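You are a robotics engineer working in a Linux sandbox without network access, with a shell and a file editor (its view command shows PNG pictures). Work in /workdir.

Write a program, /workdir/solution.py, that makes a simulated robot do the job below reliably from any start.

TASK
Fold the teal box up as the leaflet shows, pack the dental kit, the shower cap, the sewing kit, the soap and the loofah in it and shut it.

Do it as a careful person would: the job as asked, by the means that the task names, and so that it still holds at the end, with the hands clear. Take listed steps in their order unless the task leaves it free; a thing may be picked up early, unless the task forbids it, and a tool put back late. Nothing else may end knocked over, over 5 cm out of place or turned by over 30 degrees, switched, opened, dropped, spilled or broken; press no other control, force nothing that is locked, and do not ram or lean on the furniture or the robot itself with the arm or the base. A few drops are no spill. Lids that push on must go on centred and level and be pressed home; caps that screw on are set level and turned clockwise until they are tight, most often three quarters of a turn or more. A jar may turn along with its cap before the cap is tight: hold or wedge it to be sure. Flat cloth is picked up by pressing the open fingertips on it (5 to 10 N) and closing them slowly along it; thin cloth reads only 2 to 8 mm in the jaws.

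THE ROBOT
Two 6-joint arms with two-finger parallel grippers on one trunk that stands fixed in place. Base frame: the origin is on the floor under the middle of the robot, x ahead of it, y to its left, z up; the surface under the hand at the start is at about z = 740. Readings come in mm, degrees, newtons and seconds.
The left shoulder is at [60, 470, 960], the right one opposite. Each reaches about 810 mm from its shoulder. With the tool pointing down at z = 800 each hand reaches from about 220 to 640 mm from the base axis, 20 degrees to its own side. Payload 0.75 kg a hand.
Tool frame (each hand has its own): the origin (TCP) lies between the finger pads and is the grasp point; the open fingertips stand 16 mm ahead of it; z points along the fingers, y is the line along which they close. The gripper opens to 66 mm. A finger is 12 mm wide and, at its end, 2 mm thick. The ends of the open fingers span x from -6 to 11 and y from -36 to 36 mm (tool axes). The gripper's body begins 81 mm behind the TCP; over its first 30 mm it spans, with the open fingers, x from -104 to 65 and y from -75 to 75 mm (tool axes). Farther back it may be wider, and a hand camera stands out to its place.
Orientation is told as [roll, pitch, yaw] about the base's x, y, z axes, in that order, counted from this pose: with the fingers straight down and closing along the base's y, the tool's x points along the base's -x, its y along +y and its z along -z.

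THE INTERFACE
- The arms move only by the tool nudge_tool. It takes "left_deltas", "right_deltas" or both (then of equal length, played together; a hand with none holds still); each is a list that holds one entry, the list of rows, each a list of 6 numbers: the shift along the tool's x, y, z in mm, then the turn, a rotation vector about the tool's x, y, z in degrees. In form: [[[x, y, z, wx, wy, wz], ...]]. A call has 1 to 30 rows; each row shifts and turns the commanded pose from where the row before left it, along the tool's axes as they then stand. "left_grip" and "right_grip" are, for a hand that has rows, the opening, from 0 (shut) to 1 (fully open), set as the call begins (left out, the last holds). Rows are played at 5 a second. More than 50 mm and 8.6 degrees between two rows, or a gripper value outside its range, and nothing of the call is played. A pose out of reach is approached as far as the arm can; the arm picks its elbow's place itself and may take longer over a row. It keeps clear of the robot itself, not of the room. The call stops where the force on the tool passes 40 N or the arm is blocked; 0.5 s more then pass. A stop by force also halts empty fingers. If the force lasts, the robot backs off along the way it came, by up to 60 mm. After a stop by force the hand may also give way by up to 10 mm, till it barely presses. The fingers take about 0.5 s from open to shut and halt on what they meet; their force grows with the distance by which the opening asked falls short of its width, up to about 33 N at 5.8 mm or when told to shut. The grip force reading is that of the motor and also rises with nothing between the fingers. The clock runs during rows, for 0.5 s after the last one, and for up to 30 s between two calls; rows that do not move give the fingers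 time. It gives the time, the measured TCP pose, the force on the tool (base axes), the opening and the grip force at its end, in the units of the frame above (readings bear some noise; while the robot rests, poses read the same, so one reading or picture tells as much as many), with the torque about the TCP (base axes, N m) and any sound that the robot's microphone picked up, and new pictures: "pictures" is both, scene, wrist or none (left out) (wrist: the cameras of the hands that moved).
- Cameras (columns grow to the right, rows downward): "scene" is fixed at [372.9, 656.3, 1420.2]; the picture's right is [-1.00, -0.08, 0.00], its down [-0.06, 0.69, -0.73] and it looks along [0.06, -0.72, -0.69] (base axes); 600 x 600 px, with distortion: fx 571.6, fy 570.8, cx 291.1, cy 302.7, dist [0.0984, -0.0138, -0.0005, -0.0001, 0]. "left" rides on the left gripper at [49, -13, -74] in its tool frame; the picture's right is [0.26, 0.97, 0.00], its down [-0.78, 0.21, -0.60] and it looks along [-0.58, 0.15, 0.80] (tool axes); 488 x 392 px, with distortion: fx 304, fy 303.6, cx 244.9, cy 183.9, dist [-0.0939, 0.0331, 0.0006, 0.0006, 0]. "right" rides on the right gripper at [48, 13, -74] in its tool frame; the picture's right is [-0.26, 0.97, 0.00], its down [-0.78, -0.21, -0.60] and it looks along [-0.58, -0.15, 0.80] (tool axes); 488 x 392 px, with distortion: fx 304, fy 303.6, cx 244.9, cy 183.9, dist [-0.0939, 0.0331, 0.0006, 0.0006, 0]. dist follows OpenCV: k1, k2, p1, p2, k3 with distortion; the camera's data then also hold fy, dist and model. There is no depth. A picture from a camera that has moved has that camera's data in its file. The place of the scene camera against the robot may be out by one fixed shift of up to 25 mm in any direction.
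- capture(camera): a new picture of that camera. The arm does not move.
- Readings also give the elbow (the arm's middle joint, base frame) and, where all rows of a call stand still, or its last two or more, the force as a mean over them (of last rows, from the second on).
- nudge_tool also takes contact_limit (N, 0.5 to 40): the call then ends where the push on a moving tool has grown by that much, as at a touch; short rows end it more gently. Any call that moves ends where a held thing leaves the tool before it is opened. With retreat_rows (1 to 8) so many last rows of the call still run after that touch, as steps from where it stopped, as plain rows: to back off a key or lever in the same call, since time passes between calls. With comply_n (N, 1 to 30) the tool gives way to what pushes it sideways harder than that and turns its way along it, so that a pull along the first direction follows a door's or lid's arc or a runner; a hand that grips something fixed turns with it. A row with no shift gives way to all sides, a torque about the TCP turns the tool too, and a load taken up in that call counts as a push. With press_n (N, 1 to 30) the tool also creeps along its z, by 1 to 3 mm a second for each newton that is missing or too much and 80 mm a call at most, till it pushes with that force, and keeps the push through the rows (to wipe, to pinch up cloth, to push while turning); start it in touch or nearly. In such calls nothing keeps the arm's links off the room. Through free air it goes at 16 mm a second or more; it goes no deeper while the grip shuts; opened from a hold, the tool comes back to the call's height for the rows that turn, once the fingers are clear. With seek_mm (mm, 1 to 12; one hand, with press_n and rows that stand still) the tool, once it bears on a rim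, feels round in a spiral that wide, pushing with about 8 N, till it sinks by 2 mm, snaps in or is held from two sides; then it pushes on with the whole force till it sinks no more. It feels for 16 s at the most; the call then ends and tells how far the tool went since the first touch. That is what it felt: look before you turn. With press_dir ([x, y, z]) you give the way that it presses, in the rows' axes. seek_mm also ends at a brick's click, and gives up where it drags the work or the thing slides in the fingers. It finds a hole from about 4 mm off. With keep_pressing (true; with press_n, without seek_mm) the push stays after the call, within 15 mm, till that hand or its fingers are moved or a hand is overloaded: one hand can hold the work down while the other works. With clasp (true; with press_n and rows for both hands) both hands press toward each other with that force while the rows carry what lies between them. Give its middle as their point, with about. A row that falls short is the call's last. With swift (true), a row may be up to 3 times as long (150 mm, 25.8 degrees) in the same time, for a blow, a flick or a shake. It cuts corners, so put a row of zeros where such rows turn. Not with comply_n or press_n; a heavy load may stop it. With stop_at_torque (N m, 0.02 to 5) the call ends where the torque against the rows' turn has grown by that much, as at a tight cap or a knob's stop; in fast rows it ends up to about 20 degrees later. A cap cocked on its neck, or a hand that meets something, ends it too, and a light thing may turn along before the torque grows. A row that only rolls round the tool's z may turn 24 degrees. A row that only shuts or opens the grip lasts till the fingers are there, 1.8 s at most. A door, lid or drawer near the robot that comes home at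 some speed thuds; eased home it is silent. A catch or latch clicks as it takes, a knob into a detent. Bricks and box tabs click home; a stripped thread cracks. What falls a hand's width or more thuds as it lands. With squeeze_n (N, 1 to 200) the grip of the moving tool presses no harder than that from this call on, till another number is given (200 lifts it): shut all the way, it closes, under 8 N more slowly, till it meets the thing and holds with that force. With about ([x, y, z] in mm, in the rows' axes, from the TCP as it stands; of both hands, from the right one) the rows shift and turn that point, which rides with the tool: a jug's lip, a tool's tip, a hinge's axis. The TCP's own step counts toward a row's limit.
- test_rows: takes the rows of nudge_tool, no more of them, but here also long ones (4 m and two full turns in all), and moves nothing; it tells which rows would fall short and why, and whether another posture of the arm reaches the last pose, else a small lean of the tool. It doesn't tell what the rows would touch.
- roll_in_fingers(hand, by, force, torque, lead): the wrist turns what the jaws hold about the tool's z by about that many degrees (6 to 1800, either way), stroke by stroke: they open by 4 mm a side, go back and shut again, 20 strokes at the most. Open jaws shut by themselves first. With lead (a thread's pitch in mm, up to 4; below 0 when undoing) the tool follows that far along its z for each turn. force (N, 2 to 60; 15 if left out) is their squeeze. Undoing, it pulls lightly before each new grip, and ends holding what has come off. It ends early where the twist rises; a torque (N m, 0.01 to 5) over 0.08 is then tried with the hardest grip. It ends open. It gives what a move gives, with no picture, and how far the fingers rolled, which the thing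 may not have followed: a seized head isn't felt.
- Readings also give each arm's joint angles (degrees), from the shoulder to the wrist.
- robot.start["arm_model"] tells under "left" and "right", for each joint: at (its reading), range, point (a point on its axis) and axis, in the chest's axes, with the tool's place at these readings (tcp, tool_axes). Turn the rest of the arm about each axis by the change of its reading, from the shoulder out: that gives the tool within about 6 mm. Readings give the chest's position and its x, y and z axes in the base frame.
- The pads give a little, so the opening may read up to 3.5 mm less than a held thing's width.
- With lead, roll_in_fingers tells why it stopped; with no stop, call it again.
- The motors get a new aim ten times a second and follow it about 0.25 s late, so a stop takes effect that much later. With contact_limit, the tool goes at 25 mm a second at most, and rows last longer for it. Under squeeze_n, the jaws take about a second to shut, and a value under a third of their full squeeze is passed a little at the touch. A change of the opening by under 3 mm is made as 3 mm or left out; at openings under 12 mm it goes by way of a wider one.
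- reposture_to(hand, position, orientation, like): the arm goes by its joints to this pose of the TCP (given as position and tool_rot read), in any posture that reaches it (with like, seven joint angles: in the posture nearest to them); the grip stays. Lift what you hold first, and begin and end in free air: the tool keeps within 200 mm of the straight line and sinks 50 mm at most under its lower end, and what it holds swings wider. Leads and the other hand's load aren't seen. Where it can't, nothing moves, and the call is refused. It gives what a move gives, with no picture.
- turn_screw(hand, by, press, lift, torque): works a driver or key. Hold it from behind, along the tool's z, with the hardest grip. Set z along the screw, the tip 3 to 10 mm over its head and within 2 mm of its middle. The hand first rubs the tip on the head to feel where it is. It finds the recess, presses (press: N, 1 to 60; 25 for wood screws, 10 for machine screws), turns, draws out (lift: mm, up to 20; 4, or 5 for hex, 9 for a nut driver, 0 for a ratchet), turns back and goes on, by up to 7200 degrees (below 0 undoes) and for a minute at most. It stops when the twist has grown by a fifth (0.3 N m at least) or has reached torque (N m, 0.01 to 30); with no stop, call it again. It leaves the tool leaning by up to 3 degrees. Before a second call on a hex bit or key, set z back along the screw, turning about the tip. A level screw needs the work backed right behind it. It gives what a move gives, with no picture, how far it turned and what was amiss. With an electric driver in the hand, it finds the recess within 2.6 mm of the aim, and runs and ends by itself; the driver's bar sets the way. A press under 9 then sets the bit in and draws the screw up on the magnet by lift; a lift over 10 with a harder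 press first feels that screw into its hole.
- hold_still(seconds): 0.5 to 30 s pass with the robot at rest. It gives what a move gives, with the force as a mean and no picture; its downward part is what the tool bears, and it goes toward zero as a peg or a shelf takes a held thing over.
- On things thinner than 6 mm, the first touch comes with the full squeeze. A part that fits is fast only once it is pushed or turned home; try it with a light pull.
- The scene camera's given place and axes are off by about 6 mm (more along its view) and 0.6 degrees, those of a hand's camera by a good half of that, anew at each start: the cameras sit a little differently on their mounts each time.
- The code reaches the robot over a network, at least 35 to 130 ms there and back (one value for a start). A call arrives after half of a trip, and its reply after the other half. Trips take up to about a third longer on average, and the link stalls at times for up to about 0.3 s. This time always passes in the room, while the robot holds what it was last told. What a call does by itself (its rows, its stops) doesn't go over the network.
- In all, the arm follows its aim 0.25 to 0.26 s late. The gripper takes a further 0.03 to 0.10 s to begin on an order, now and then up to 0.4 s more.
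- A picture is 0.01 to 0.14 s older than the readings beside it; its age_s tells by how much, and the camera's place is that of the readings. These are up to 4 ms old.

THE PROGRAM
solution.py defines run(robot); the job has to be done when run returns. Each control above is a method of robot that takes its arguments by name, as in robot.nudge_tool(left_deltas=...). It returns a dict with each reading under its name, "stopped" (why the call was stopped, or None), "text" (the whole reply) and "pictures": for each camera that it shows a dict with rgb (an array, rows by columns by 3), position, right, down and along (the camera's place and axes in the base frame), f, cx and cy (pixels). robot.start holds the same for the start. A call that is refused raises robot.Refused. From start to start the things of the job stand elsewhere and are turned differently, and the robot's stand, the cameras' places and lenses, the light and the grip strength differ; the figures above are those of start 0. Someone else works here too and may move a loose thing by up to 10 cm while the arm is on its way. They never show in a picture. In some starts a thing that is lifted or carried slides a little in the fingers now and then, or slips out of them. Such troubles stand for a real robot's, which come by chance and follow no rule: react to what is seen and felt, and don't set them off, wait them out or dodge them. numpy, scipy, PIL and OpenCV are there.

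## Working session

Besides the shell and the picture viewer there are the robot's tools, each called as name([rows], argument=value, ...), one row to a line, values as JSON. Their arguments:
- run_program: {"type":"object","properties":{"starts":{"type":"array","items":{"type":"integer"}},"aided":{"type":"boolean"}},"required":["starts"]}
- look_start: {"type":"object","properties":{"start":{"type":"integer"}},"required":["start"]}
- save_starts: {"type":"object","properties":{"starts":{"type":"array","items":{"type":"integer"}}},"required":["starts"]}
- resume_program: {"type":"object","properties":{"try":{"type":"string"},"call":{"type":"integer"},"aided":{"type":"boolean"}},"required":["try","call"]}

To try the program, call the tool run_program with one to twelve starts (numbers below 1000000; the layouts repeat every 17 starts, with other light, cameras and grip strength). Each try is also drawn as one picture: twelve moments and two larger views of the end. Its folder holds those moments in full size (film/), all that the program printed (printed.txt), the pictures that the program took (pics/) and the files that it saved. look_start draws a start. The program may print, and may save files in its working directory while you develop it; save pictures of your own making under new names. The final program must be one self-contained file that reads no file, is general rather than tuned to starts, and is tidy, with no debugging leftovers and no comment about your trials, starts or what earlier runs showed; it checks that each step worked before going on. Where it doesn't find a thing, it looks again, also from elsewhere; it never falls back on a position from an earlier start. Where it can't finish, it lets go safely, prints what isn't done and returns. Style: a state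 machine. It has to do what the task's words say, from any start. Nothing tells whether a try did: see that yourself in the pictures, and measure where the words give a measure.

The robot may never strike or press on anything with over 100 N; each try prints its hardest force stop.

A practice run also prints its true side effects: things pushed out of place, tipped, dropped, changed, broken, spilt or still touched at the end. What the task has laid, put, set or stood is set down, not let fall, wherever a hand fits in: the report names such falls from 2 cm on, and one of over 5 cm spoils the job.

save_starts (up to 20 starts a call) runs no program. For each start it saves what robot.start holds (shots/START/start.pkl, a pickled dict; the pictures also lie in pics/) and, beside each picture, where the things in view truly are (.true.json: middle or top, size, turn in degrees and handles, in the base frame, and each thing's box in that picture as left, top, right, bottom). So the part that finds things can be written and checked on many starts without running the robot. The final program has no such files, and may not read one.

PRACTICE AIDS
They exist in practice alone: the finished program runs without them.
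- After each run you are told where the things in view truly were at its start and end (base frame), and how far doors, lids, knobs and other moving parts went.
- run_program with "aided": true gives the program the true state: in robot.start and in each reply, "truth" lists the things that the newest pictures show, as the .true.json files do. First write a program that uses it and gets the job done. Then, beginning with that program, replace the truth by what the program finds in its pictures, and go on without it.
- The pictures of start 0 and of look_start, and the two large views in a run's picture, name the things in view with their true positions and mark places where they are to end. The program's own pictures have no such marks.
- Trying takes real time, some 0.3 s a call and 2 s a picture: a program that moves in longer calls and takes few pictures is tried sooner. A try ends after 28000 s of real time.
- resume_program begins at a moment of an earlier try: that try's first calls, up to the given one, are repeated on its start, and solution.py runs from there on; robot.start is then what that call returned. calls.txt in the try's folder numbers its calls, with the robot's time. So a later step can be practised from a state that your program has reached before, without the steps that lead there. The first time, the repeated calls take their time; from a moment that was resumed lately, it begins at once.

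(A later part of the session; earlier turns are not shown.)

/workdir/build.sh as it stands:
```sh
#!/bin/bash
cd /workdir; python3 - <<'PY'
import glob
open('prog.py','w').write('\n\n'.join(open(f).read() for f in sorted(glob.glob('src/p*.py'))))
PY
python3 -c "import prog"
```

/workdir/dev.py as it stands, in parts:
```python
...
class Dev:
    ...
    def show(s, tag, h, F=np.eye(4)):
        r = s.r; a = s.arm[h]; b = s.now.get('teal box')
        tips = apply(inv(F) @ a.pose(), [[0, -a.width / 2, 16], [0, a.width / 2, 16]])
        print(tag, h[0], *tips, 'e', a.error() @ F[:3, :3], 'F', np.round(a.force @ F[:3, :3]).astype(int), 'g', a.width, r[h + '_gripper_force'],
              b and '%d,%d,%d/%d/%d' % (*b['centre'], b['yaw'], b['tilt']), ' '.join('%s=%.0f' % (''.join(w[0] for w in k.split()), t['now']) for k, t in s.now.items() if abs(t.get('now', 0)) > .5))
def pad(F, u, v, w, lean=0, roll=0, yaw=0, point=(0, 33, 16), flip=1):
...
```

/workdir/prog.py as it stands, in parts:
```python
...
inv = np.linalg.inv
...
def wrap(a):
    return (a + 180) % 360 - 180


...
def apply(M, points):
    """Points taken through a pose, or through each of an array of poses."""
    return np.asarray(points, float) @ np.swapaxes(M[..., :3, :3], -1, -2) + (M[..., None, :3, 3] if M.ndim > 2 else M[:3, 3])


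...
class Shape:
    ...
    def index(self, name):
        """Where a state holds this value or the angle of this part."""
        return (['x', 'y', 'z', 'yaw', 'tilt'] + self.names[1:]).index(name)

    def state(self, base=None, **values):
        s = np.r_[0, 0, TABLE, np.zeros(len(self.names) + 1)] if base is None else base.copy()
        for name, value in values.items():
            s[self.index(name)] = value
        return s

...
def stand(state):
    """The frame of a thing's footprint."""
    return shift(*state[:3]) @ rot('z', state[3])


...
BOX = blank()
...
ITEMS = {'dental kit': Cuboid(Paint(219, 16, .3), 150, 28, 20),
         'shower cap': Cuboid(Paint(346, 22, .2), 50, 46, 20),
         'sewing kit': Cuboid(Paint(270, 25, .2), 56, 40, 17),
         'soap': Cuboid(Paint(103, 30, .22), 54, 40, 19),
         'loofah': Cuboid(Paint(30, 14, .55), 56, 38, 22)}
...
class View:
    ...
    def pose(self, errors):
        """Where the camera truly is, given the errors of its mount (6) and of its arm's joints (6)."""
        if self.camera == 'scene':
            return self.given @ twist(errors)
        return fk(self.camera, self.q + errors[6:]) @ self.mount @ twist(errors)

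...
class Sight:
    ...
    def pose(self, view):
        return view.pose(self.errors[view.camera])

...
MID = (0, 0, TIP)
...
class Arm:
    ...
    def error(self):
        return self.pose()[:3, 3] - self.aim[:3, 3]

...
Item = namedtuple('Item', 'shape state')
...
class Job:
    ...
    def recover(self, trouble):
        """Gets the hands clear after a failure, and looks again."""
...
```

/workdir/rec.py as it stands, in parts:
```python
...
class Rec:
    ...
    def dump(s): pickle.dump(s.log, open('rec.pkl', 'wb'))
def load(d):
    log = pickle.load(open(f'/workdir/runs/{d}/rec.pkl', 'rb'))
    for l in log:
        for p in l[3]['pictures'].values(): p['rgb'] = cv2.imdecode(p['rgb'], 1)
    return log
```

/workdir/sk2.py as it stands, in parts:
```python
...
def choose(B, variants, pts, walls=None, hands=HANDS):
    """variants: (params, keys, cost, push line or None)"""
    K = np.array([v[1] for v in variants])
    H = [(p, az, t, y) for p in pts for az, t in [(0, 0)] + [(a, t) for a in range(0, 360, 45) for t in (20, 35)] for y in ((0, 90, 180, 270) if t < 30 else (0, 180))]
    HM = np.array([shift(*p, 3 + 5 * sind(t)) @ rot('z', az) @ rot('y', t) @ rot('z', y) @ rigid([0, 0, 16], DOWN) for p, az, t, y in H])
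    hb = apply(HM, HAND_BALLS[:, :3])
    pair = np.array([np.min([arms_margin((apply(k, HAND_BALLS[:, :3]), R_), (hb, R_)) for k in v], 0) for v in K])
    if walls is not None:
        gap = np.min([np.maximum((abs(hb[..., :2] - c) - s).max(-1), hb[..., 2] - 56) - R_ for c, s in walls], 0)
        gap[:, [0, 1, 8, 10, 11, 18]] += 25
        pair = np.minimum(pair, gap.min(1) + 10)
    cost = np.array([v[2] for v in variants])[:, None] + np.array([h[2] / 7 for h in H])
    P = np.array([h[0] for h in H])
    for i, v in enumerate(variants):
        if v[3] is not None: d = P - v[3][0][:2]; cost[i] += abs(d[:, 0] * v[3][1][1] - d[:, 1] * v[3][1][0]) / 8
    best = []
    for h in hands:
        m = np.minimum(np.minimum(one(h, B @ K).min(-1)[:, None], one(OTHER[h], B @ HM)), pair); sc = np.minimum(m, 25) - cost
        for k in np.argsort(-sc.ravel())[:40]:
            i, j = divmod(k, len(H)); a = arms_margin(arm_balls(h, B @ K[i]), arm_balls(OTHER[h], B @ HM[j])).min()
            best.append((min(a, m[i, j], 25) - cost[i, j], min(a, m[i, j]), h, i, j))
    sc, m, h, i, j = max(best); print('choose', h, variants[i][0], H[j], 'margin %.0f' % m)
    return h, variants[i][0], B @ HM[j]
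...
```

```bash
cd /workdir && python3 -c "
import rec, json
import glob
d=sorted(glob.glob('runs/059*'))[0].split('/')[1]
L=rec.load(d)
r=L[-1][3]
print(d,len(L)); print({k:(v if k not in('pictures','truth') else '..') for k,v in r.items()})
for t in L[0][3]['truth'][:30]: print(t)
"; cat world.py
```

```text
059_start0 1
{'stopped': None, 'text': 'time: 0.0\nleft_position: [287.6, -15.3, 1035.3]\nleft_tool_rot: [0.9, 0.5, -0.4]\nleft_wrist_force: [-0.1, 0.3, 0.8]\nleft_wrist_torque: [-0.06, -0.01, -0.01]\nleft_gripper_width: 66.0\nleft_gripper_force: 0.1\nleft_joint angles: [64.9, 50.1, 0.0, 14.7, 0.1, 116.3, 64.5]\nleft_elbow: [173.9, 226.9, 1107.1]\nright_position: [341.3, -459.0, 972.5]\nright_tool_rot: [-0.1, 0.7, 0.1]\nright_wrist_force: [0.0, -0.1, -0.4]\nright_wrist_torque: [0.02, -0.01, 0.01]\nright_gripper_width: 66.0\nright_gripper_force: 0.1\nright_joint angles: [2.3, -11.4, 0.0, 119.5, -0.1, 72.6, 2.2]\nright_elbow: [59.0, -469.9, 1266.0]\nchest position: [-0.1, 0.0, 959.8]\nchest axes: [[1.0, 0.0, 0.0], [0.0, 1.0, 0.0], [0.0, 0.0, 1.0]]', 'time': 0.0, 'left_position': [287.6, -15.3, 1035.3], 'left_tool_rot': [0.9, 0.5, -0.4], 'left_wrist_force': [-0.1, 0.3, 0.8], 'left_wrist_torque': [-0.06, -0.01, -0.01], 'left_gripper_width': 66.0, 'left_gripper_force': 0.1, 'left_joint angles': [64.9, 50.1, 0.0, 14.7, 0.1, 116.3, 64.5], 'left_elbow': [173.9, 226.9, 1107.1], 'right_position': [341.3, -459.0, 972.5], 'right_tool_rot': [-0.1, 0.7, 0.1], 'right_wrist_force': [0.0, -0.1, -0.4], 'right_wrist_torque': [0.02, -0.01, 0.01], 'right_gripper_width': 66.0, 'right_gripper_force': 0.1, 'right_joint angles': [2.3, -11.4, 0.0, 119.5, -0.1, 72.6, 2.2], 'right_elbow': [59.0, -469.9, 1266.0], 'chest position': [-0.1, 0.0, 959.8], 'chest axes': [[1.0, 0.0, 0.0], [0.0, 1.0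, 0.0], [0.0, 0.0, 1.0]], 'truth': '..', 'pictures': '..', 'arm_model': {'left': {'at': [64.86, 50.06, 0.0, 14.68, 0.1, 116.3, 64.49], 'range': [[-175.0, 175.0], [-104.0, 70.0], [0.0, 0.0], [2.0, 178.0], [-175.0, 175.0], [-105.0, 126.0], [-175.0, 175.0]], 'point': [[60.0, 470.0, -48.1], [60.0, 470.0, 0.0], [60.0, 470.0, 0.0], [174.0, 227.2, 146.9], [250.8, 63.4, 232.3], [289.3, -18.4, 274.9], [288.3, -16.8, 170.2]], 'axis': [[0.0, 0.0, -1.0], [0.9052, 0.4249, 0.0], [0.0, 0.0, 0.0], [0.9052, 0.4249, 0.0], [-0.3843, 0.8187, -0.4267], [0.9056, 0.4242, -0.0016], [0.0091, -0.0158, 0.9998]], 'slides': [False, False, False, False, False, False, False], 'tcp': [287.5, -15.3, 75.2], 'tool_axes': [[-0.9999, 0.0064, 0.0084], [0.0065, 0.9999, 0.0157], [-0.0083, 0.0157, -0.9998]]}, 'right': {'at': [2.34, -11.35, 0.0, 119.54, -0.09, 72.6, 2.22], 'range': [[-175.0, 175.0], [-104.0, 70.0], [0.0, 0.0], [2.0, 178.0], [-175.0, 175.0], [-105.0, 126.0], [-175.0, 175.0]], 'point': [[60.0, -470.0, -48.0], [60.0, -470.0, 0.0], [60.0, -470.0, 0.0], [59.3, -470.0, 305.9], [249.2, -462.3, 243.4], [344.1, -458.4, 212.2], [342.7, -458.6, 107.5]], 'axis': [[0.0, 0.0, 1.0], [-0.0408, 0.9992, 0.0], [0.0, 0.0, 0.0], [-0.0408, 0.9992, 0.0], [0.9492, 0.0388, -0.3122], [-0.0413, 0.9991, -0.0015], [-0.0138, -0.002, -0.9999]], 'slides': [False, False, False, False, False, False, False], 'tcp': [341.4, -458.8, 12.5], 'tool_axes': [[-0.9999, -0.0017, 0.013], [-0.0017, 1.0, -0.002], [-0.013, -0.002, -0.9999]]}}}
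{'name': 'teal box', 'centre': [330.0, 3.0, 741.0], 'size': [203.0, 173.0, 3.0], 'yaw': -4.0, 'tilt': 0, 'foot_top_z': [740.0, 743.0]}
{'name': 'dental kit', 'centre': [268.0, -315.0, 758.0], 'size': [150.0, 28.0, 20.0], 'yaw': 85.0, 'tilt': 0, 'foot_top_z': [748.0, 768.0]}
{'name': 'teal box inside', 'top': [330.0, 5.0, 743.0], 'size': [176.0, 136.0], 'yaw': -4.0}
{'name': 'shower cap', 'centre': [346.0, -369.0, 758.0], 'size': [50.0, 46.0, 20.0], 'yaw': 85.0, 'tilt': 0, 'foot_top_z': [748.0, 768.0]}
{'name': 'sewing kit', 'centre': [353.0, -274.0, 756.0], 'size': [56.0, 40.0, 17.0], 'yaw': 85.0, 'tilt': 0, 'foot_top_z': [748.0, 765.0]}
{'name': 'soap', 'centre': [433.0, -376.0, 757.0], 'size': [54.0, 40.0, 19.0], 'yaw': 85.0, 'tilt': 0, 'foot_top_z': [748.0, 767.0]}
{'name': 'loofah', 'centre': [441.0, -281.0, 759.0], 'size': [56.0, 38.0, 22.0], 'yaw': 85.0, 'tilt': 0, 'foot_top_z': [748.0, 770.0]}
{'name': 'sundries board', 'centre': [359.0, -322.0, 744.0], 'size': [180.0, 240.0, 8.0], 'yaw': 85.0, 'tilt': 0, 'foot_top_z': [740.0, 748.0]}
{'name': 'teal box left side', 'centre': [203.0, 12.0, 741.0], 'moves': 'turns', 'axis': [0.07, 1.0, 0.0], 'pivot': [229.0, 10.0, 741.0], 'now': 0.0, 'shut_open': [90.0, 0.0]}
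{'name': 'teal box front wall', 'centre': [322.0, -109.0, 741.0], 'moves': 'turns', 'axis': [-1.0, 0.07, 0.0], 'pivot': [324.0, -84.0, 741.0], 'now': -0.0, 'shut_open': [90.0, 0.0]}
{'name': 'teal box left front ear', 'centre': [195.0, -100.0, 741.0], 'handles': [[204.0, -124.0, 741.0]], 'moves': 'turns', 'axis': [-1.0, 0.07, 0.0], 'pivot': [197.0, -71.0, 741.0], 'now': -0.0, 'shut_open': [90.0, 0.0]}
{'name': 'teal box wall top', 'centre': [320.0, -138.0, 741.0], 'moves': 'turns', 'axis': [-1.0, 0.07, 0.0], 'pivot': [320.0, -134.0, 741.0], 'now': -0.0, 'shut_open': [90.0, 0.0]}
{'name': 'teal box back wall', 'centre': [338.0, 115.0, 741.0], 'moves': 'turns', 'axis': [1.0, -0.07, 0.0], 'pivot': [337.0, 89.0, 741.0], 'now': -0.0, 'shut_open': [90.0, 0.0]}
{'name': 'teal box inner wall', 'centre': [318.0, -166.0, 741.0], 'handles': [[317.0, -183.0, 741.0]], 'moves': 'turns', 'axis': [-1.0, 0.07, 0.0], 'pivot': [320.0, -141.0, 741.0], 'now': -0.0, 'shut_open': [90.0, 0.0]}
{'name': 'teal box left back ear', 'centre': [212.0, 123.0, 741.0], 'handles': [[223.0, 145.0, 741.0]], 'moves': 'turns', 'axis': [1.0, -0.07, 0.0], 'pivot': [209.0, 95.0, 741.0], 'now': 0.0, 'shut_open': [90.0, 0.0]}
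{'name': 'teal box right side', 'centre': [457.0, -6.0, 741.0], 'moves': 'turns', 'axis': [-0.07, -1.0, 0.0], 'pivot': [432.0, -5.0, 741.0], 'now': 0.0, 'shut_open': [90.0, 0.0]}
import pickle
LEAF = pickle.load(open('/workdir/leaflets.pkl', 'rb'))
BOARD = {0: (359,-322,85), 1: (309,-355,158), 2: (530,-71,-25), 3: (545,-130,-136), 4: (501,-302,-2), 5: (542,-89,-137), 6: (501,-42,142), 7: (425,-362,101), 8: (530,-60,-54), 9: (540,5,-68), 10: (580,-50,31), 11: (560,-110,-139), 12: (580,55,133), 13: (595,-5,-32), 14: (545,-10,-19), 15: (475,-355,-118), 16: (551,-56,-68)}
BOX = {0: (330,3,-4), 1: (349,67,-27), 4: (421,94,26), 7: (379,50,11), 15: (381,82,17), 2: (274,194,43), 3: (317,129,52), 5: (270,149,43), 6: (290,231,44), 8: (287,174,38), 9: (312,274,55), 10: (301,294,48), 11: (308,230,29), 12: (296,210,80), 13: (307,138,56), 14: (302,229,54), 16: (304,206,80)}
EDGE = {s: (0, 190) if s in (0, 1, 4, 7, 15) else (45, 310 / 2 ** .5) for s in range(17)}
```

```bash
cd /workdir && head -8 runs/059_start11/calls.txt | cut -c1-200; python3 -c "
import rec, json
L=rec.load('059_start11')
print([(l[0],l[1]) for l in L][:12])
r=L[-1][3]; print(r['text'][:600]); print([t['name'] for t in r['truth']])
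print(L[1][3]['text']); print([t['name'] for t in L[1][3].get('truth',[])])
for t in L[0][3]['truth']: print(t['name'], t.get('shut_open'))
"; nproc; free -m
```

```text
1 1.6 s reposture_to
2 2.5 s reposture_to
3 4.8 s nudge_tool
4 5.0 s capture
5 5.1 s capture
6 5.3 s capture
7 9.8 s nudge_tool
8 10.0 s capture
[(0, 'start'), (1, 'reposture_to'), (2, 'reposture_to'), (3, 'nudge_tool'), (4, 'capture'), (5, 'capture'), (6, 'capture'), (7, 'nudge_tool'), (8, 'capture'), (9, 'capture'), (10, 'capture'), (11, 'nudge_tool')]
taken
['teal box', 'dental kit', 'teal box inside', 'shower cap', 'sewing kit', 'soap', 'loofah', 'teal box left front ear', 'teal box left side', 'teal box right side', 'teal box front wall', 'teal box wall top', 'teal box left back ear', 'teal box back wall', 'teal box inner wall', 'teal box right front ear']
time: 1.6
left_position: [373.2, 184.0, 990.2]
left_tool_rot: [1.4, 1.4, -0.2]
left_wrist_force: [-5.4, 5.1, -3.4]
left_wrist_torque: [-0.1, -0.13, 0.02]
left_gripper_width: 66.0
left_gripper_force: 0.0
left_joint angles: [42.4, 14.9, 0.0, 83.7, -0.1, 83.5, 42.2]
left_elbow: [159.1, 378.9, 1235.2]
right_position: [325.5, -134.6, 1027.3]
right_tool_rot: [-0.9, 0.7, 0.2]
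right_wrist_force: [-2.2, -3.0, -1.5]
right_wrist_torque: [0.18, -0.05, 0.02]
right_gripper_width: 66.0
right_gripper_force: 0.1
right_joint angles: [51.6, 14.3, 0.0, 77.4, 0.0, 89.4, 51.4]
right_elbow: [142.0, -367.0, 1236.0]
chest position: [0.1, 0.0, 959.9]
chest axes: [[1.0, 0.0, 0.0], [0.0, 1.0, 0.0], [0.0, 0.0, 1.0]]
['teal box', 'dental kit', 'teal box inside', 'shower cap', 'sewing kit', 'soap', 'loofah', 'teal box front wall', 'teal box wall top', 'teal box right front ear', 'teal box inner wall', 'teal box right side', 'teal box left front ear', 'teal box left side', 'teal box back wall', 'teal box right back ear']
teal box None
dental kit None
teal box inside None
shower cap None
sewing kit None
soap None
loofah None
teal box front wall [90.0, 0.0]
teal box wall top [90.0, 0.0]
teal box right front ear [90.0, 0.0]
teal box inner wall [90.0, 0.0]
teal box right side [90.0, 0.0]
teal box left front ear [90.0, 0.0]
teal box left side [90.0, 0.0]
teal box back wall [90.0, 0.0]
teal box right back ear [90.0, 0.0]
2
               total        used        free      shared  buff/cache   available
Mem:            3984         341        3633          13         230        3643
Swap:              0           0           0
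```

```bash
cd /workdir && cat > devjob.py <<'EOF'
"""Development wrapper round the job: logs truth against estimates, saves and resumes."""
import sys, time, pickle, json, os, traceback
import prog, rec
from prog import *
CFG = json.load(open('/workdir/cfg.json'))
NAMES = {'front': 'front wall', 'top': 'wall top', 'inner': 'inner wall', 'back': 'back wall', 'right': 'right side', 'left': 'left side'}
def short(n): return ''.join(w[0] for w in n.split('_')) if '_' in n else n[:2] if n != 'left' and n != 'right' else n[0].upper()
def tname(n, truth):
    k = NAMES.get(n, n.replace('_', ' '))
    return k if k in truth else next((t for t in truth if t.endswith(k.split()[-1]) and t.startswith(k.split()[0]) or t == 'lid ' + k), k)
class Stop(Exception): pass
class Dev(Job):
    def __init__(s, r):
        s.r = r; s.troubles = 0
        if r.start.get('time', 1) > 0:
            d = pickle.load(open(CFG['resume'], 'rb')); r.calls = d.pop('calls'); r.truth = d.pop('truth'); s.__dict__.update(d)
            s.hands.robot = r; s.state = getattr(s, CFG.get('state', 'choose')); s.tries = {}
            s.items = {n: Item(ITEMS[n], st) for n, st in s.items.items()}
            exec(CFG.get('patch', ''))
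        else: super().__init__(r)
        move = s.hands.move
        def logged(paths, loads={}, grips={}, **o):
            try: return move(paths, loads, grips, **o)
            except Blocked as b: print('      STOP', b); raise
            finally: s.show(paths)
        s.hands.move = logged
    def angles(s, now=True):
        T = s.r.now if now else s.r.truth
        return ' '.join('%s=%.0f' % (short(n), T[tname(n, T)]['now']) for n in BOX.names[1:] if abs(T.get(tname(n, T), {}).get('now', 0)) > 1.5)
    def show(s, paths):
        F = stand(s.box) if s.box is not None else np.eye(4); out = []
        if getattr(s, 'frame', None) is not None: F = F @ s.frame
        for h in paths:
            a = s.hands.arm[h]; R = s.hands.readings
            out.append('%s%s e%s F%s g%.0f' % (h[0].upper(), np.round(apply(inv(F) @ a.pose(), MID)).astype(int), np.round(a.error() @ F[:3, :3]).astype(int), np.round(np.array(R[h + '_wrist_force']) @ F[:3, :3]).astype(int), a.width))
        b = s.r.now.get('teal box'); heard = [l for l in s.hands.readings['text'].split('\n') if 'heard' in l]
        print('     ', s.r.calls, ' '.join(' '.join(out).split()).replace('[ ', '['), b and '%d,%d,%d/%d/%d' % (*b['centre'], b['yaw'], b['tilt']), s.angles(), *heard)
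    def watch_box(s, views, rivals=()):
        d = super().watch_box(views, rivals); b = s.r.truth.get('teal box'); T = s.r.truth
        if b: print('   see', s.r.calls, 'box', s.box[[0, 1, 3, 4]], 'err', s.box[:2] - b['centre'][:2], '%.1f' % wrap(s.box[3] - b['yaw']), 'tilt', b['tilt'], 'moved %.0f' % d,
                    ' '.join('%s=%.0f/%.0f' % (short(n), s.box[BOX.index(n)], t) for n in BOX.names[1:] for t in [T.get(tname(n, T), {}).get('now', 0)] if max(abs(t), abs(s.box[BOX.index(n)])) > 2.5))
        return d
    def watch_item(s, name, views, radius):
        ok = super().watch_item(name, views, radius); t = s.r.truth.get(name); st = s.items[name].state
        print('   see', s.r.calls, name, ok, st[:4], t and ('err', st[:2] - t['centre'][:2], round((st[3] - t['yaw'] + 90) % 180 - 90, 1), t['centre'][2], t['tilt']))
        return ok
    def watch_board(s, views, radius):
        ok = super().watch_board(views, radius); t = s.r.truth.get('sundries board')
        print('   see', s.r.calls, 'board', ok, s.board[:4], t and ('err', s.board[:2] - t['centre'][:2], round((s.board[3] - t['yaw'] + 90) % 180 - 90, 1)))
        return ok
    def perform(s, hand, stroke, place, press):
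        s.frame = stroke.frame
        try: return super().perform(hand, stroke, place, press)
        finally: s.frame = None
    def save(s):
        d = {k: v for k, v in s.__dict__.items() if k not in ('r', 'state', 'step', 'plan', 'troubles')}
        h = s.hands; keep = h.robot, h.__dict__.pop('move'), h.views, h.readings; h.robot, h.views, h.readings = None, [], dict(h.readings, pictures={})
        d.update(calls=s.r.calls, truth=s.r.truth, items={n: i.state for n, i in s.items.items()})
        pickle.dump(d, open('job%d.pkl' % s.r.calls, 'wb')); h.robot, h.move, h.views, h.readings = keep
    def run(s):
        t0 = time.time()
        while s.state:
            n = s.state.__name__
            if n in ('choose', 'pack'): s.save()
            if n not in ('choose', 'prepare'):
                p = s.plan if n == 'fold' else None
                print('==', s.r.calls, 't%.0f' % s.hands.readings['time'], 'real%.0f' % (time.time() - t0), n, *((s.step.name, p.hand, 'margin %.0f' % p.margin) if p else ()))
            if set(CFG.get('until', ['never'])) <= s.done or time.time() - t0 > CFG.get('real', 1e9): break
            try: s.state = s.state()
            except Failed as trouble:
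                s.troubles += 1; s.state = s.recover(trouble)
            if s.troubles > CFG.get('troubles', 99) or max(v for k, v in [*s.tries.items(), ('fold', 0)] if 'fold' in k) > CFG.get('folds', 99): break
        print('== end', s.r.calls, 't%.0f' % s.hands.readings['time'], 'real%.0f' % (time.time() - t0), sorted(s.done))
def run(robot):
    r = rec.Rec(robot); out = sys.stdout; sys.stdout = open('out.txt', 'w', buffering=1)
    try: Dev(r).run()
    except Exception: traceback.print_exc(file=sys.stdout)
    finally: r.dump(); sys.stdout = out
EOF
cat > solution.py <<'EOF'
import os, sys
os.environ['OMP_NUM_THREADS'] = os.environ['OPENBLAS_NUM_THREADS'] = '1'
sys.path.insert(0, '/workdir')
from devjob import run
EOF
echo '{"troubles": 1, "folds": 2, "real": 700}' > cfg.json
./build.sh; python3 -c "import devjob"
cp prog.py o1/prog.py; cp dream.py fake.py world.py o1/; (cd o1; ln -sf ../layouts.pkl .; export OMP_NUM_THREADS=1 OPENBLAS_NUM_THREADS=1; nohup nice -n 19 python3 dream.py 0 1 3 4 5 6 8 9 10 11 12 13 14 15 16 > dream.txt 2>&1 &)
```

```text
cp: cannot stat 'o1/prog.py': Not a directory
cp: target 'o1/': Not a directory
bash: cd: o1: Not a directory
```

run_program(starts=[7,0,2,12], aided=true)

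```text
start 7: the program ran to its end; ended at 523 s after 326 calls; force stops 0; side effects: none; picture: runs/060_start7/film.png
truly, at the start (base frame, mm): teal box middle [379.0, 50.0, 741.0], turned 11.0 degrees; dental kit middle [334.0, -379.0, 758.0], turned 101.0 degrees; teal box inside top [379.0, 52.0, 743.0], turned 11.0 degrees; shower cap middle [424.0, -411.0, 758.0], turned 101.0 degrees; sewing kit middle [406.0, -317.0, 756.0], turned 101.0 degrees; soap middle [510.0, -395.0, 757.0], turned 101.0 degrees; loofah middle [492.0, -300.0, 759.0], turned 101.0 degrees; teal box left front ear middle [277.0, -85.0, 741.0], turned to -0.0 degrees (shut 90.0, open 0.0); teal box left side middle [255.0, 25.0, 741.0], turned to 0.0 degrees (shut 90.0, open 0.0); teal box front wall middle [402.0, -60.0, 741.0], turned to -0.0 degrees (shut 90.0, open 0.0); teal box wall top middle [407.0, -88.0, 741.0], turned to -0.0 degrees (shut 90.0, open 0.0); teal box inner wall middle [413.0, -116.0, 741.0], turned to -0.0 degrees (shut 90.0, open 0.0); teal box left back ear middle [233.0, 135.0, 741.0], turned to 0.0 degrees (shut 90.0, open 0.0); teal box back wall middle [357.0, 160.0, 741.0], turned to -0.0 degrees (shut 90.0, open 0.0); teal box right front ear middle [526.0, -35.0, 741.0], turned to -0.0 degrees (shut 90.0, open 0.0); teal box right side middle [504.0, 75.0, 741.0], turned to 0.0 degrees (shut 90.0, open 0.0)
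truly, at the end (base frame, mm): teal box middle [391.0, 86.0, 742.0], turned -5.0 degrees; dental kit middle [334.0, -379.0, 758.0], turned 101.0 degrees; teal box inside top [392.0, 88.0, 743.0], turned -5.0 degrees; shower cap middle [424.0, -411.0, 758.0], turned 101.0 degrees; sewing kit middle [406.0, -317.0, 756.0], turned 101.0 degrees; soap middle [510.0, -395.0, 757.0], turned 101.0 degrees; loofah middle [492.0, -300.0, 759.0], turned 101.0 degrees; teal box left front ear middle [310.0, 8.0, 768.0], turned to 86.3 degrees (shut 90.0, open 0.0); teal box inner wall middle [379.0, -42.0, 783.0], turned to 38.6 degrees (shut 90.0, open 0.0); teal box left side middle [289.0, 96.0, 767.0], turned to 87.9 degrees (shut 90.0, open 0.0); teal box right side middle [493.0, 76.0, 767.0], turned to 88.1 degrees (shut 90.0, open 0.0); teal box wall top middle [378.0, -51.0, 757.0], turned to 61.2 degrees (shut 90.0, open 0.0); teal box front wall middle [381.0, -25.0, 747.0], turned to 13.2 degrees (shut 90.0, open 0.0); teal box right front ear middle [456.0, -5.0, 768.0], turned to 88.6 degrees (shut 90.0, open 0.0); teal box right back ear middle [473.0, 163.0, 768.0], turned to 87.4 degrees (shut 90.0, open 0.0); teal box left back ear middle [326.0, 176.0, 768.0], turned to 89.7 degrees (shut 90.0, open 0.0)
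truly, parts that move: teal box left front ear turns from 90 (shut) to 0 (open) degrees: -0 at the start, -74.5 to 152.8 on the way, 86.3 at the end; teal box left side turns from 90 (shut) to 0 (open) degrees: 0 at the start, 0 to 159.8 on the way, 87.9 at the end; teal box front wall turns from 90 (shut) to 0 (open) degrees: -0 at the start, -2.1 to 90.5 on the way, 13.2 at the end; teal box wall top turns from 90 (shut) to 0 (open) degrees: -0 at the start, -0.2 to 113.1 on the way, 61.2 at the end; teal box inner wall turns from 90 (shut) to 0 (open) degrees: -0 at the start, -0 to 70.7 on the way, 38.6 at the end; teal box left back ear turns from 90 (shut) to 0 (open) degrees: 0 at the start, -74.5 to 159.4 on the way, 89.7 at the end; teal box back wall turns from 90 (shut) to 0 (open) degrees: -0 at the start, -0.5 to 0.5 on the way, -0 at the end; teal box right front ear turns from 90 (shut) to 0 (open) degrees: -0 at the start, -76.8 to 156.6 on the way, 88.6 at the end

start 0: the program ran to its end; ended at 526 s after 322 calls; force stops 4, the hardest at 48 N; side effects: none; picture: runs/060_start0/film.png
truly, at the start (base frame, mm): teal box middle [330.0, 3.0, 741.0], turned -4.0 degrees; dental kit middle [268.0, -315.0, 758.0], turned 85.0 degrees; teal box inside top [330.0, 5.0, 743.0], turned -4.0 degrees; shower cap middle [346.0, -369.0, 758.0], turned 85.0 degrees; sewing kit middle [353.0, -274.0, 756.0], turned 85.0 degrees; soap middle [433.0, -376.0, 757.0], turned 85.0 degrees; loofah middle [441.0, -281.0, 759.0], turned 85.0 degrees; sundries board middle [359.0, -322.0, 744.0], turned 85.0 degrees; teal box left side middle [203.0, 12.0, 741.0], turned to 0.0 degrees (shut 90.0, open 0.0); teal box front wall middle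 [322.0, -109.0, 741.0], turned to -0.0 degrees (shut 90.0, open 0.0); teal box left front ear middle [195.0, -100.0, 741.0], turned to -0.0 degrees (shut 90.0, open 0.0); teal box wall top middle [320.0, -138.0, 741.0], turned to -0.0 degrees (shut 90.0, open 0.0); teal box back wall middle [338.0, 115.0, 741.0], turned to -0.0 degrees (shut 90.0, open 0.0); teal box inner wall middle [318.0, -166.0, 741.0], turned to -0.0 degrees (shut 90.0, open 0.0); teal box left back ear middle [212.0, 123.0, 741.0], turned to 0.0 degrees (shut 90.0, open 0.0); teal box right side middle [457.0, -6.0, 741.0], turned to 0.0 degrees (shut 90.0, open 0.0)
truly, at the end (base frame, mm): teal box middle [356.0, 23.0, 742.0], turned -13.0 degrees; dental kit middle [268.0, -315.0, 758.0], turned 85.0 degrees; teal box inside top [357.0, 25.0, 743.0], turned -13.0 degrees; shower cap middle [346.0, -369.0, 758.0], turned 85.0 degrees; sewing kit middle [353.0, -274.0, 756.0], turned 85.0 degrees; soap middle [433.0, -376.0, 757.0], turned 85.0 degrees; loofah middle [441.0, -281.0, 759.0], turned 85.0 degrees; teal box inner wall middle [336.0, -69.0, 799.0], turned to 50.2 degrees (shut 90.0, open 0.0); teal box right front ear middle [409.0, -75.0, 767.0], turned to 88.7 degrees (shut 90.0, open 0.0); teal box wall top middle [331.0, -92.0, 785.0], turned to 53.3 degrees (shut 90.0, open 0.0); teal box front wall middle [334.0, -77.0, 762.0], turned to 51.2 degrees (shut 90.0, open 0.0); teal box right side middle [456.0, 1.0, 767.0], turned to 89.3 degrees (shut 90.0, open 0.0); teal box left front ear middle [265.0, -42.0, 770.0], turned to 88.9 degrees (shut 90.0, open 0.0); teal box right back ear middle [446.0, 88.0, 767.0], turned to 90.4 degrees (shut 90.0, open 0.0); teal box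 left side middle [254.0, 46.0, 767.0], turned to 83.2 degrees (shut 90.0, open 0.0); teal box left back ear middle [300.0, 121.0, 770.0], turned to 89.1 degrees (shut 90.0, open 0.0)
truly, parts that move: teal box left side turns from 90 (shut) to 0 (open) degrees: 0 at the start, 0 to 147.7 on the way, 83.2 at the end; teal box front wall turns from 90 (shut) to 0 (open) degrees: -0 at the start, -1.8 to 91 on the way, 51.2 at the end; teal box left front ear turns from 90 (shut) to 0 (open) degrees: -0 at the start, -26.8 to 157.8 on the way, 88.9 at the end; teal box wall top turns from 90 (shut) to 0 (open) degrees: -0 at the start, -0.2 to 102.1 on the way, 53.3 at the end; teal box back wall turns from 90 (shut) to 0 (open) degrees: -0 at the start, -1.8 to 0.3 on the way, -0 at the end; teal box inner wall turns from 90 (shut) to 0 (open) degrees: -0 at the start, -0 to 109.9 on the way, 50.2 at the end; teal box left back ear turns from 90 (shut) to 0 (open) degrees: 0 at the start, -27 to 160.9 on the way, 89.1 at the end; teal box right side turns from 90 (shut) to 0 (open) degrees: 0 at the start, 0 to 160.5 on the way, 89.3 at the end

start 2: the program ran to its end; ended at 408 s after 236 calls; force stops 0; side effects: sundries board was pushed out of place; picture: runs/060_start2/film.png
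truly, at the start (base frame, mm): teal box middle [274.0, 194.0, 741.0], turned 43.0 degrees; dental kit middle [569.0, 12.0, 758.0], turned -25.0 degrees; teal box inside top [273.0, 196.0, 743.0], turned 43.0 degrees; shower cap middle [490.0, -42.0, 758.0], turned -25.0 degrees; sewing kit middle [577.0, -82.0, 756.0], turned -25.0 degrees; soap middle [453.0, -122.0, 757.0], turned -25.0 degrees; loofah middle [540.0, -162.0, 759.0], turned -25.0 degrees; teal box front wall middle [350.0, 112.0, 741.0], turned to -0.0 degrees (shut 90.0, open 0.0); teal box wall top middle [370.0, 91.0, 741.0], turned to -0.0 degrees (shut 90.0, open 0.0); teal box left front ear middle [257.0, 26.0, 741.0], turned to -0.0 degrees (shut 90.0, open 0.0); teal box inner wall middle [389.0, 70.0, 741.0], turned to -0.0 degrees (shut 90.0, open 0.0); teal box right front ear middle [444.0, 198.0, 741.0], turned to -0.0 degrees (shut 90.0, open 0.0); teal box left side middle [181.0, 108.0, 741.0], turned to 0.0 degrees (shut 90.0, open 0.0); sundries board middle [530.0, -71.0, 744.0], turned -25.0 degrees; teal box right side middle [368.0, 281.0, 741.0], turned to 0.0 degrees (shut 90.0, open 0.0); teal box back wall middle [198.0, 277.0, 741.0], turned to -0.0 degrees (shut 90.0, open 0.0)
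truly, at the end (base frame, mm): teal box middle [381.0, 144.0, 742.0], turned 38.0 degrees; dental kit middle [639.0, -55.0, 758.0], turned -30.0 degrees; teal box inside top [380.0, 145.0, 743.0], turned 38.0 degrees; shower cap middle [559.0, -103.0, 758.0], turned -31.0 degrees; sewing kit middle [649.0, -149.0, 756.0], turned -30.0 degrees; soap middle [514.0, -178.0, 757.0], turned -31.0 degrees; loofah middle [596.0, -236.0, 759.0], turned -43.0 degrees; teal box right back ear middle [389.0, 254.0, 768.0], turned to 90.5 degrees (shut 90.0, open 0.0); teal box right side middle [462.0, 206.0, 768.0], turned to 88.8 degrees (shut 90.0, open 0.0); teal box back wall middle [313.0, 232.0, 742.0], turned to 0.1 degrees (shut 90.0, open 0.0); teal box left side middle [301.0, 81.0, 768.0], turned to 89.4 degrees (shut 90.0, open 0.0); teal box left back ear middle [222.0, 155.0, 767.0], turned to -36.7 degrees (shut 90.0, open 0.0); teal box left front ear middle [376.0, 33.0, 768.0], turned to 89.0 degrees (shut 90.0, open 0.0); teal box right front ear middle [538.0, 125.0, 768.0], turned to -19.2 degrees (shut 90.0, open 0.0); teal box front wall middle [450.0, 55.0, 742.0], turned to -1.0 degrees (shut 90.0, open 0.0); teal box lid middle [247.0, 317.0, 741.0], turned to 0.1 degrees (shut 90.0, open 0.0)
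truly, parts that move: teal box front wall turns from 90 (shut) to 0 (open) degrees: -0 at the start, -3.7 to 0.1 on the way, -1 at the end; teal box wall top turns from 90 (shut) to 0 (open) degrees: -0 at the start, -0 to 1.3 on the way, 0.4 at the end; teal box left front ear turns from 90 (shut) to 0 (open) degrees: -0 at the start, -71.6 to 157.4 on the way, 89 at the end; teal box inner wall turns from 90 (shut) to 0 (open) degrees: -0 at the start, -0 to 2 on the way, 0.4 at the end; teal box right front ear turns from 90 (shut) to 0 (open) degrees: -0 at the start, -76.9 to -0 on the way, -19.2 at the end; teal box left side turns from 90 (shut) to 0 (open) degrees: 0 at the start, 0 to 158.9 on the way, 89.4 at the end; teal box right side turns from 90 (shut) to 0 (open) degrees: 0 at the start, 0 to 160.6 on the way, 88.8 at the end; teal box back wall turns from 90 (shut) to 0 (open) degrees: -0 at the start, -0.8 to 0.3 on the way, 0.1 at the end

start 12: the program ran to its end; ended at 204 s after 120 calls; force stops 0; side effects: sundries board was pushed out of place; picture: runs/060_start12/film.png
truly, at the start (base frame, mm): teal box middle [296.0, 210.0, 741.0], turned 80.0 degrees; dental kit middle [514.0, -6.0, 758.0], turned 133.0 degrees; teal box inside top [294.0, 211.0, 743.0], turned 80.0 degrees; shower cap middle [607.0, 15.0, 758.0], turned 133.0 degrees; sewing kit middle [541.0, 85.0, 756.0], turned 133.0 degrees; soap middle [671.0, 75.0, 757.0], turned 133.0 degrees; loofah middle [606.0, 145.0, 759.0], turned 133.0 degrees; teal box right front ear middle [429.0, 316.0, 741.0], turned to -0.0 degrees (shut 90.0, open 0.0); teal box right side middle [318.0, 336.0, 741.0], turned to 0.0 degrees (shut 90.0, open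 0.0); teal box front wall middle [406.0, 191.0, 741.0], turned to -0.0 degrees (shut 90.0, open 0.0); teal box wall top middle [435.0, 186.0, 741.0], turned to -0.0 degrees (shut 90.0, open 0.0); teal box inner wall middle [463.0, 181.0, 741.0], turned to -0.0 degrees (shut 90.0, open 0.0); welcome box leaflet middle [629.0, 454.0, 873.0], turned -48.0 degrees; teal box right back ear middle [208.0, 355.0, 741.0], turned to 0.0 degrees (shut 90.0, open 0.0); teal box back wall middle [185.0, 230.0, 741.0], turned to -0.0 degrees (shut 90.0, open 0.0); teal box left front ear middle [384.0, 66.0, 741.0], turned to -0.0 degrees (shut 90.0, open 0.0)
truly, at the end (base frame, mm): teal box middle [296.0, 210.0, 741.0], turned 80.0 degrees; dental kit middle [626.0, -37.0, 758.0], turned 155.0 degrees; teal box inside top [294.0, 211.0, 743.0], turned 80.0 degrees; shower cap middle [704.0, 17.0, 758.0], turned 155.0 degrees; sewing kit middle [677.0, 84.0, 756.0], turned 167.0 degrees; soap middle [741.0, 97.0, 757.0], turned 155.0 degrees; loofah middle [655.0, 144.0, 759.0], turned 164.0 degrees; sundries board middle [666.0, 47.0, 744.0], turned 156.0 degrees; teal box inner wall middle [463.0, 181.0, 741.0], turned to -0.0 degrees (shut 90.0, open 0.0); teal box wall top middle [435.0, 186.0, 741.0], turned to -0.0 degrees (shut 90.0, open 0.0); teal box front wall middle [406.0, 191.0, 741.0], turned to -0.0 degrees (shut 90.0, open 0.0); welcome box leaflet middle [629.0, 454.0, 873.0], turned -48.0 degrees; teal box left front ear middle [384.0, 66.0, 741.0], turned to -0.0 degrees (shut 90.0, open 0.0); teal box right front ear middle [429.0, 316.0, 741.0], turned to -0.0 degrees (shut 90.0, open 0.0); teal box left side middle [274.0, 85.0, 741.0], turned to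 0.0 degrees (shut 90.0, open 0.0); teal box right side middle [318.0, 336.0, 741.0], turned to 0.0 degrees (shut 90.0, open 0.0)
truly, parts that move: teal box right front ear turns from 90 (shut) to 0 (open) degrees: -0 at the start, -0 to -0 on the way, -0 at the end; teal box right side turns from 90 (shut) to 0 (open) degrees: 0 at the start, 0 to 0 on the way, 0 at the end; teal box front wall turns from 90 (shut) to 0 (open) degrees: -0 at the start, -0 to -0 on the way, -0 at the end; teal box wall top turns from 90 (shut) to 0 (open) degrees: -0 at the start, -0 to -0 on the way, -0 at the end; teal box inner wall turns from 90 (shut) to 0 (open) degrees: -0 at the start, -0 to -0 on the way, -0 at the end; teal box right back ear turns from 90 (shut) to 0 (open) degrees: 0 at the start, 0 to 0 on the way, 0 at the end; teal box back wall turns from 90 (shut) to 0 (open) degrees: -0 at the start, -0 to -0 on the way, -0 at the end; teal box left front ear turns from 90 (shut) to 0 (open) degrees: -0 at the start, -0 to -0 on the way, -0 at the end
```

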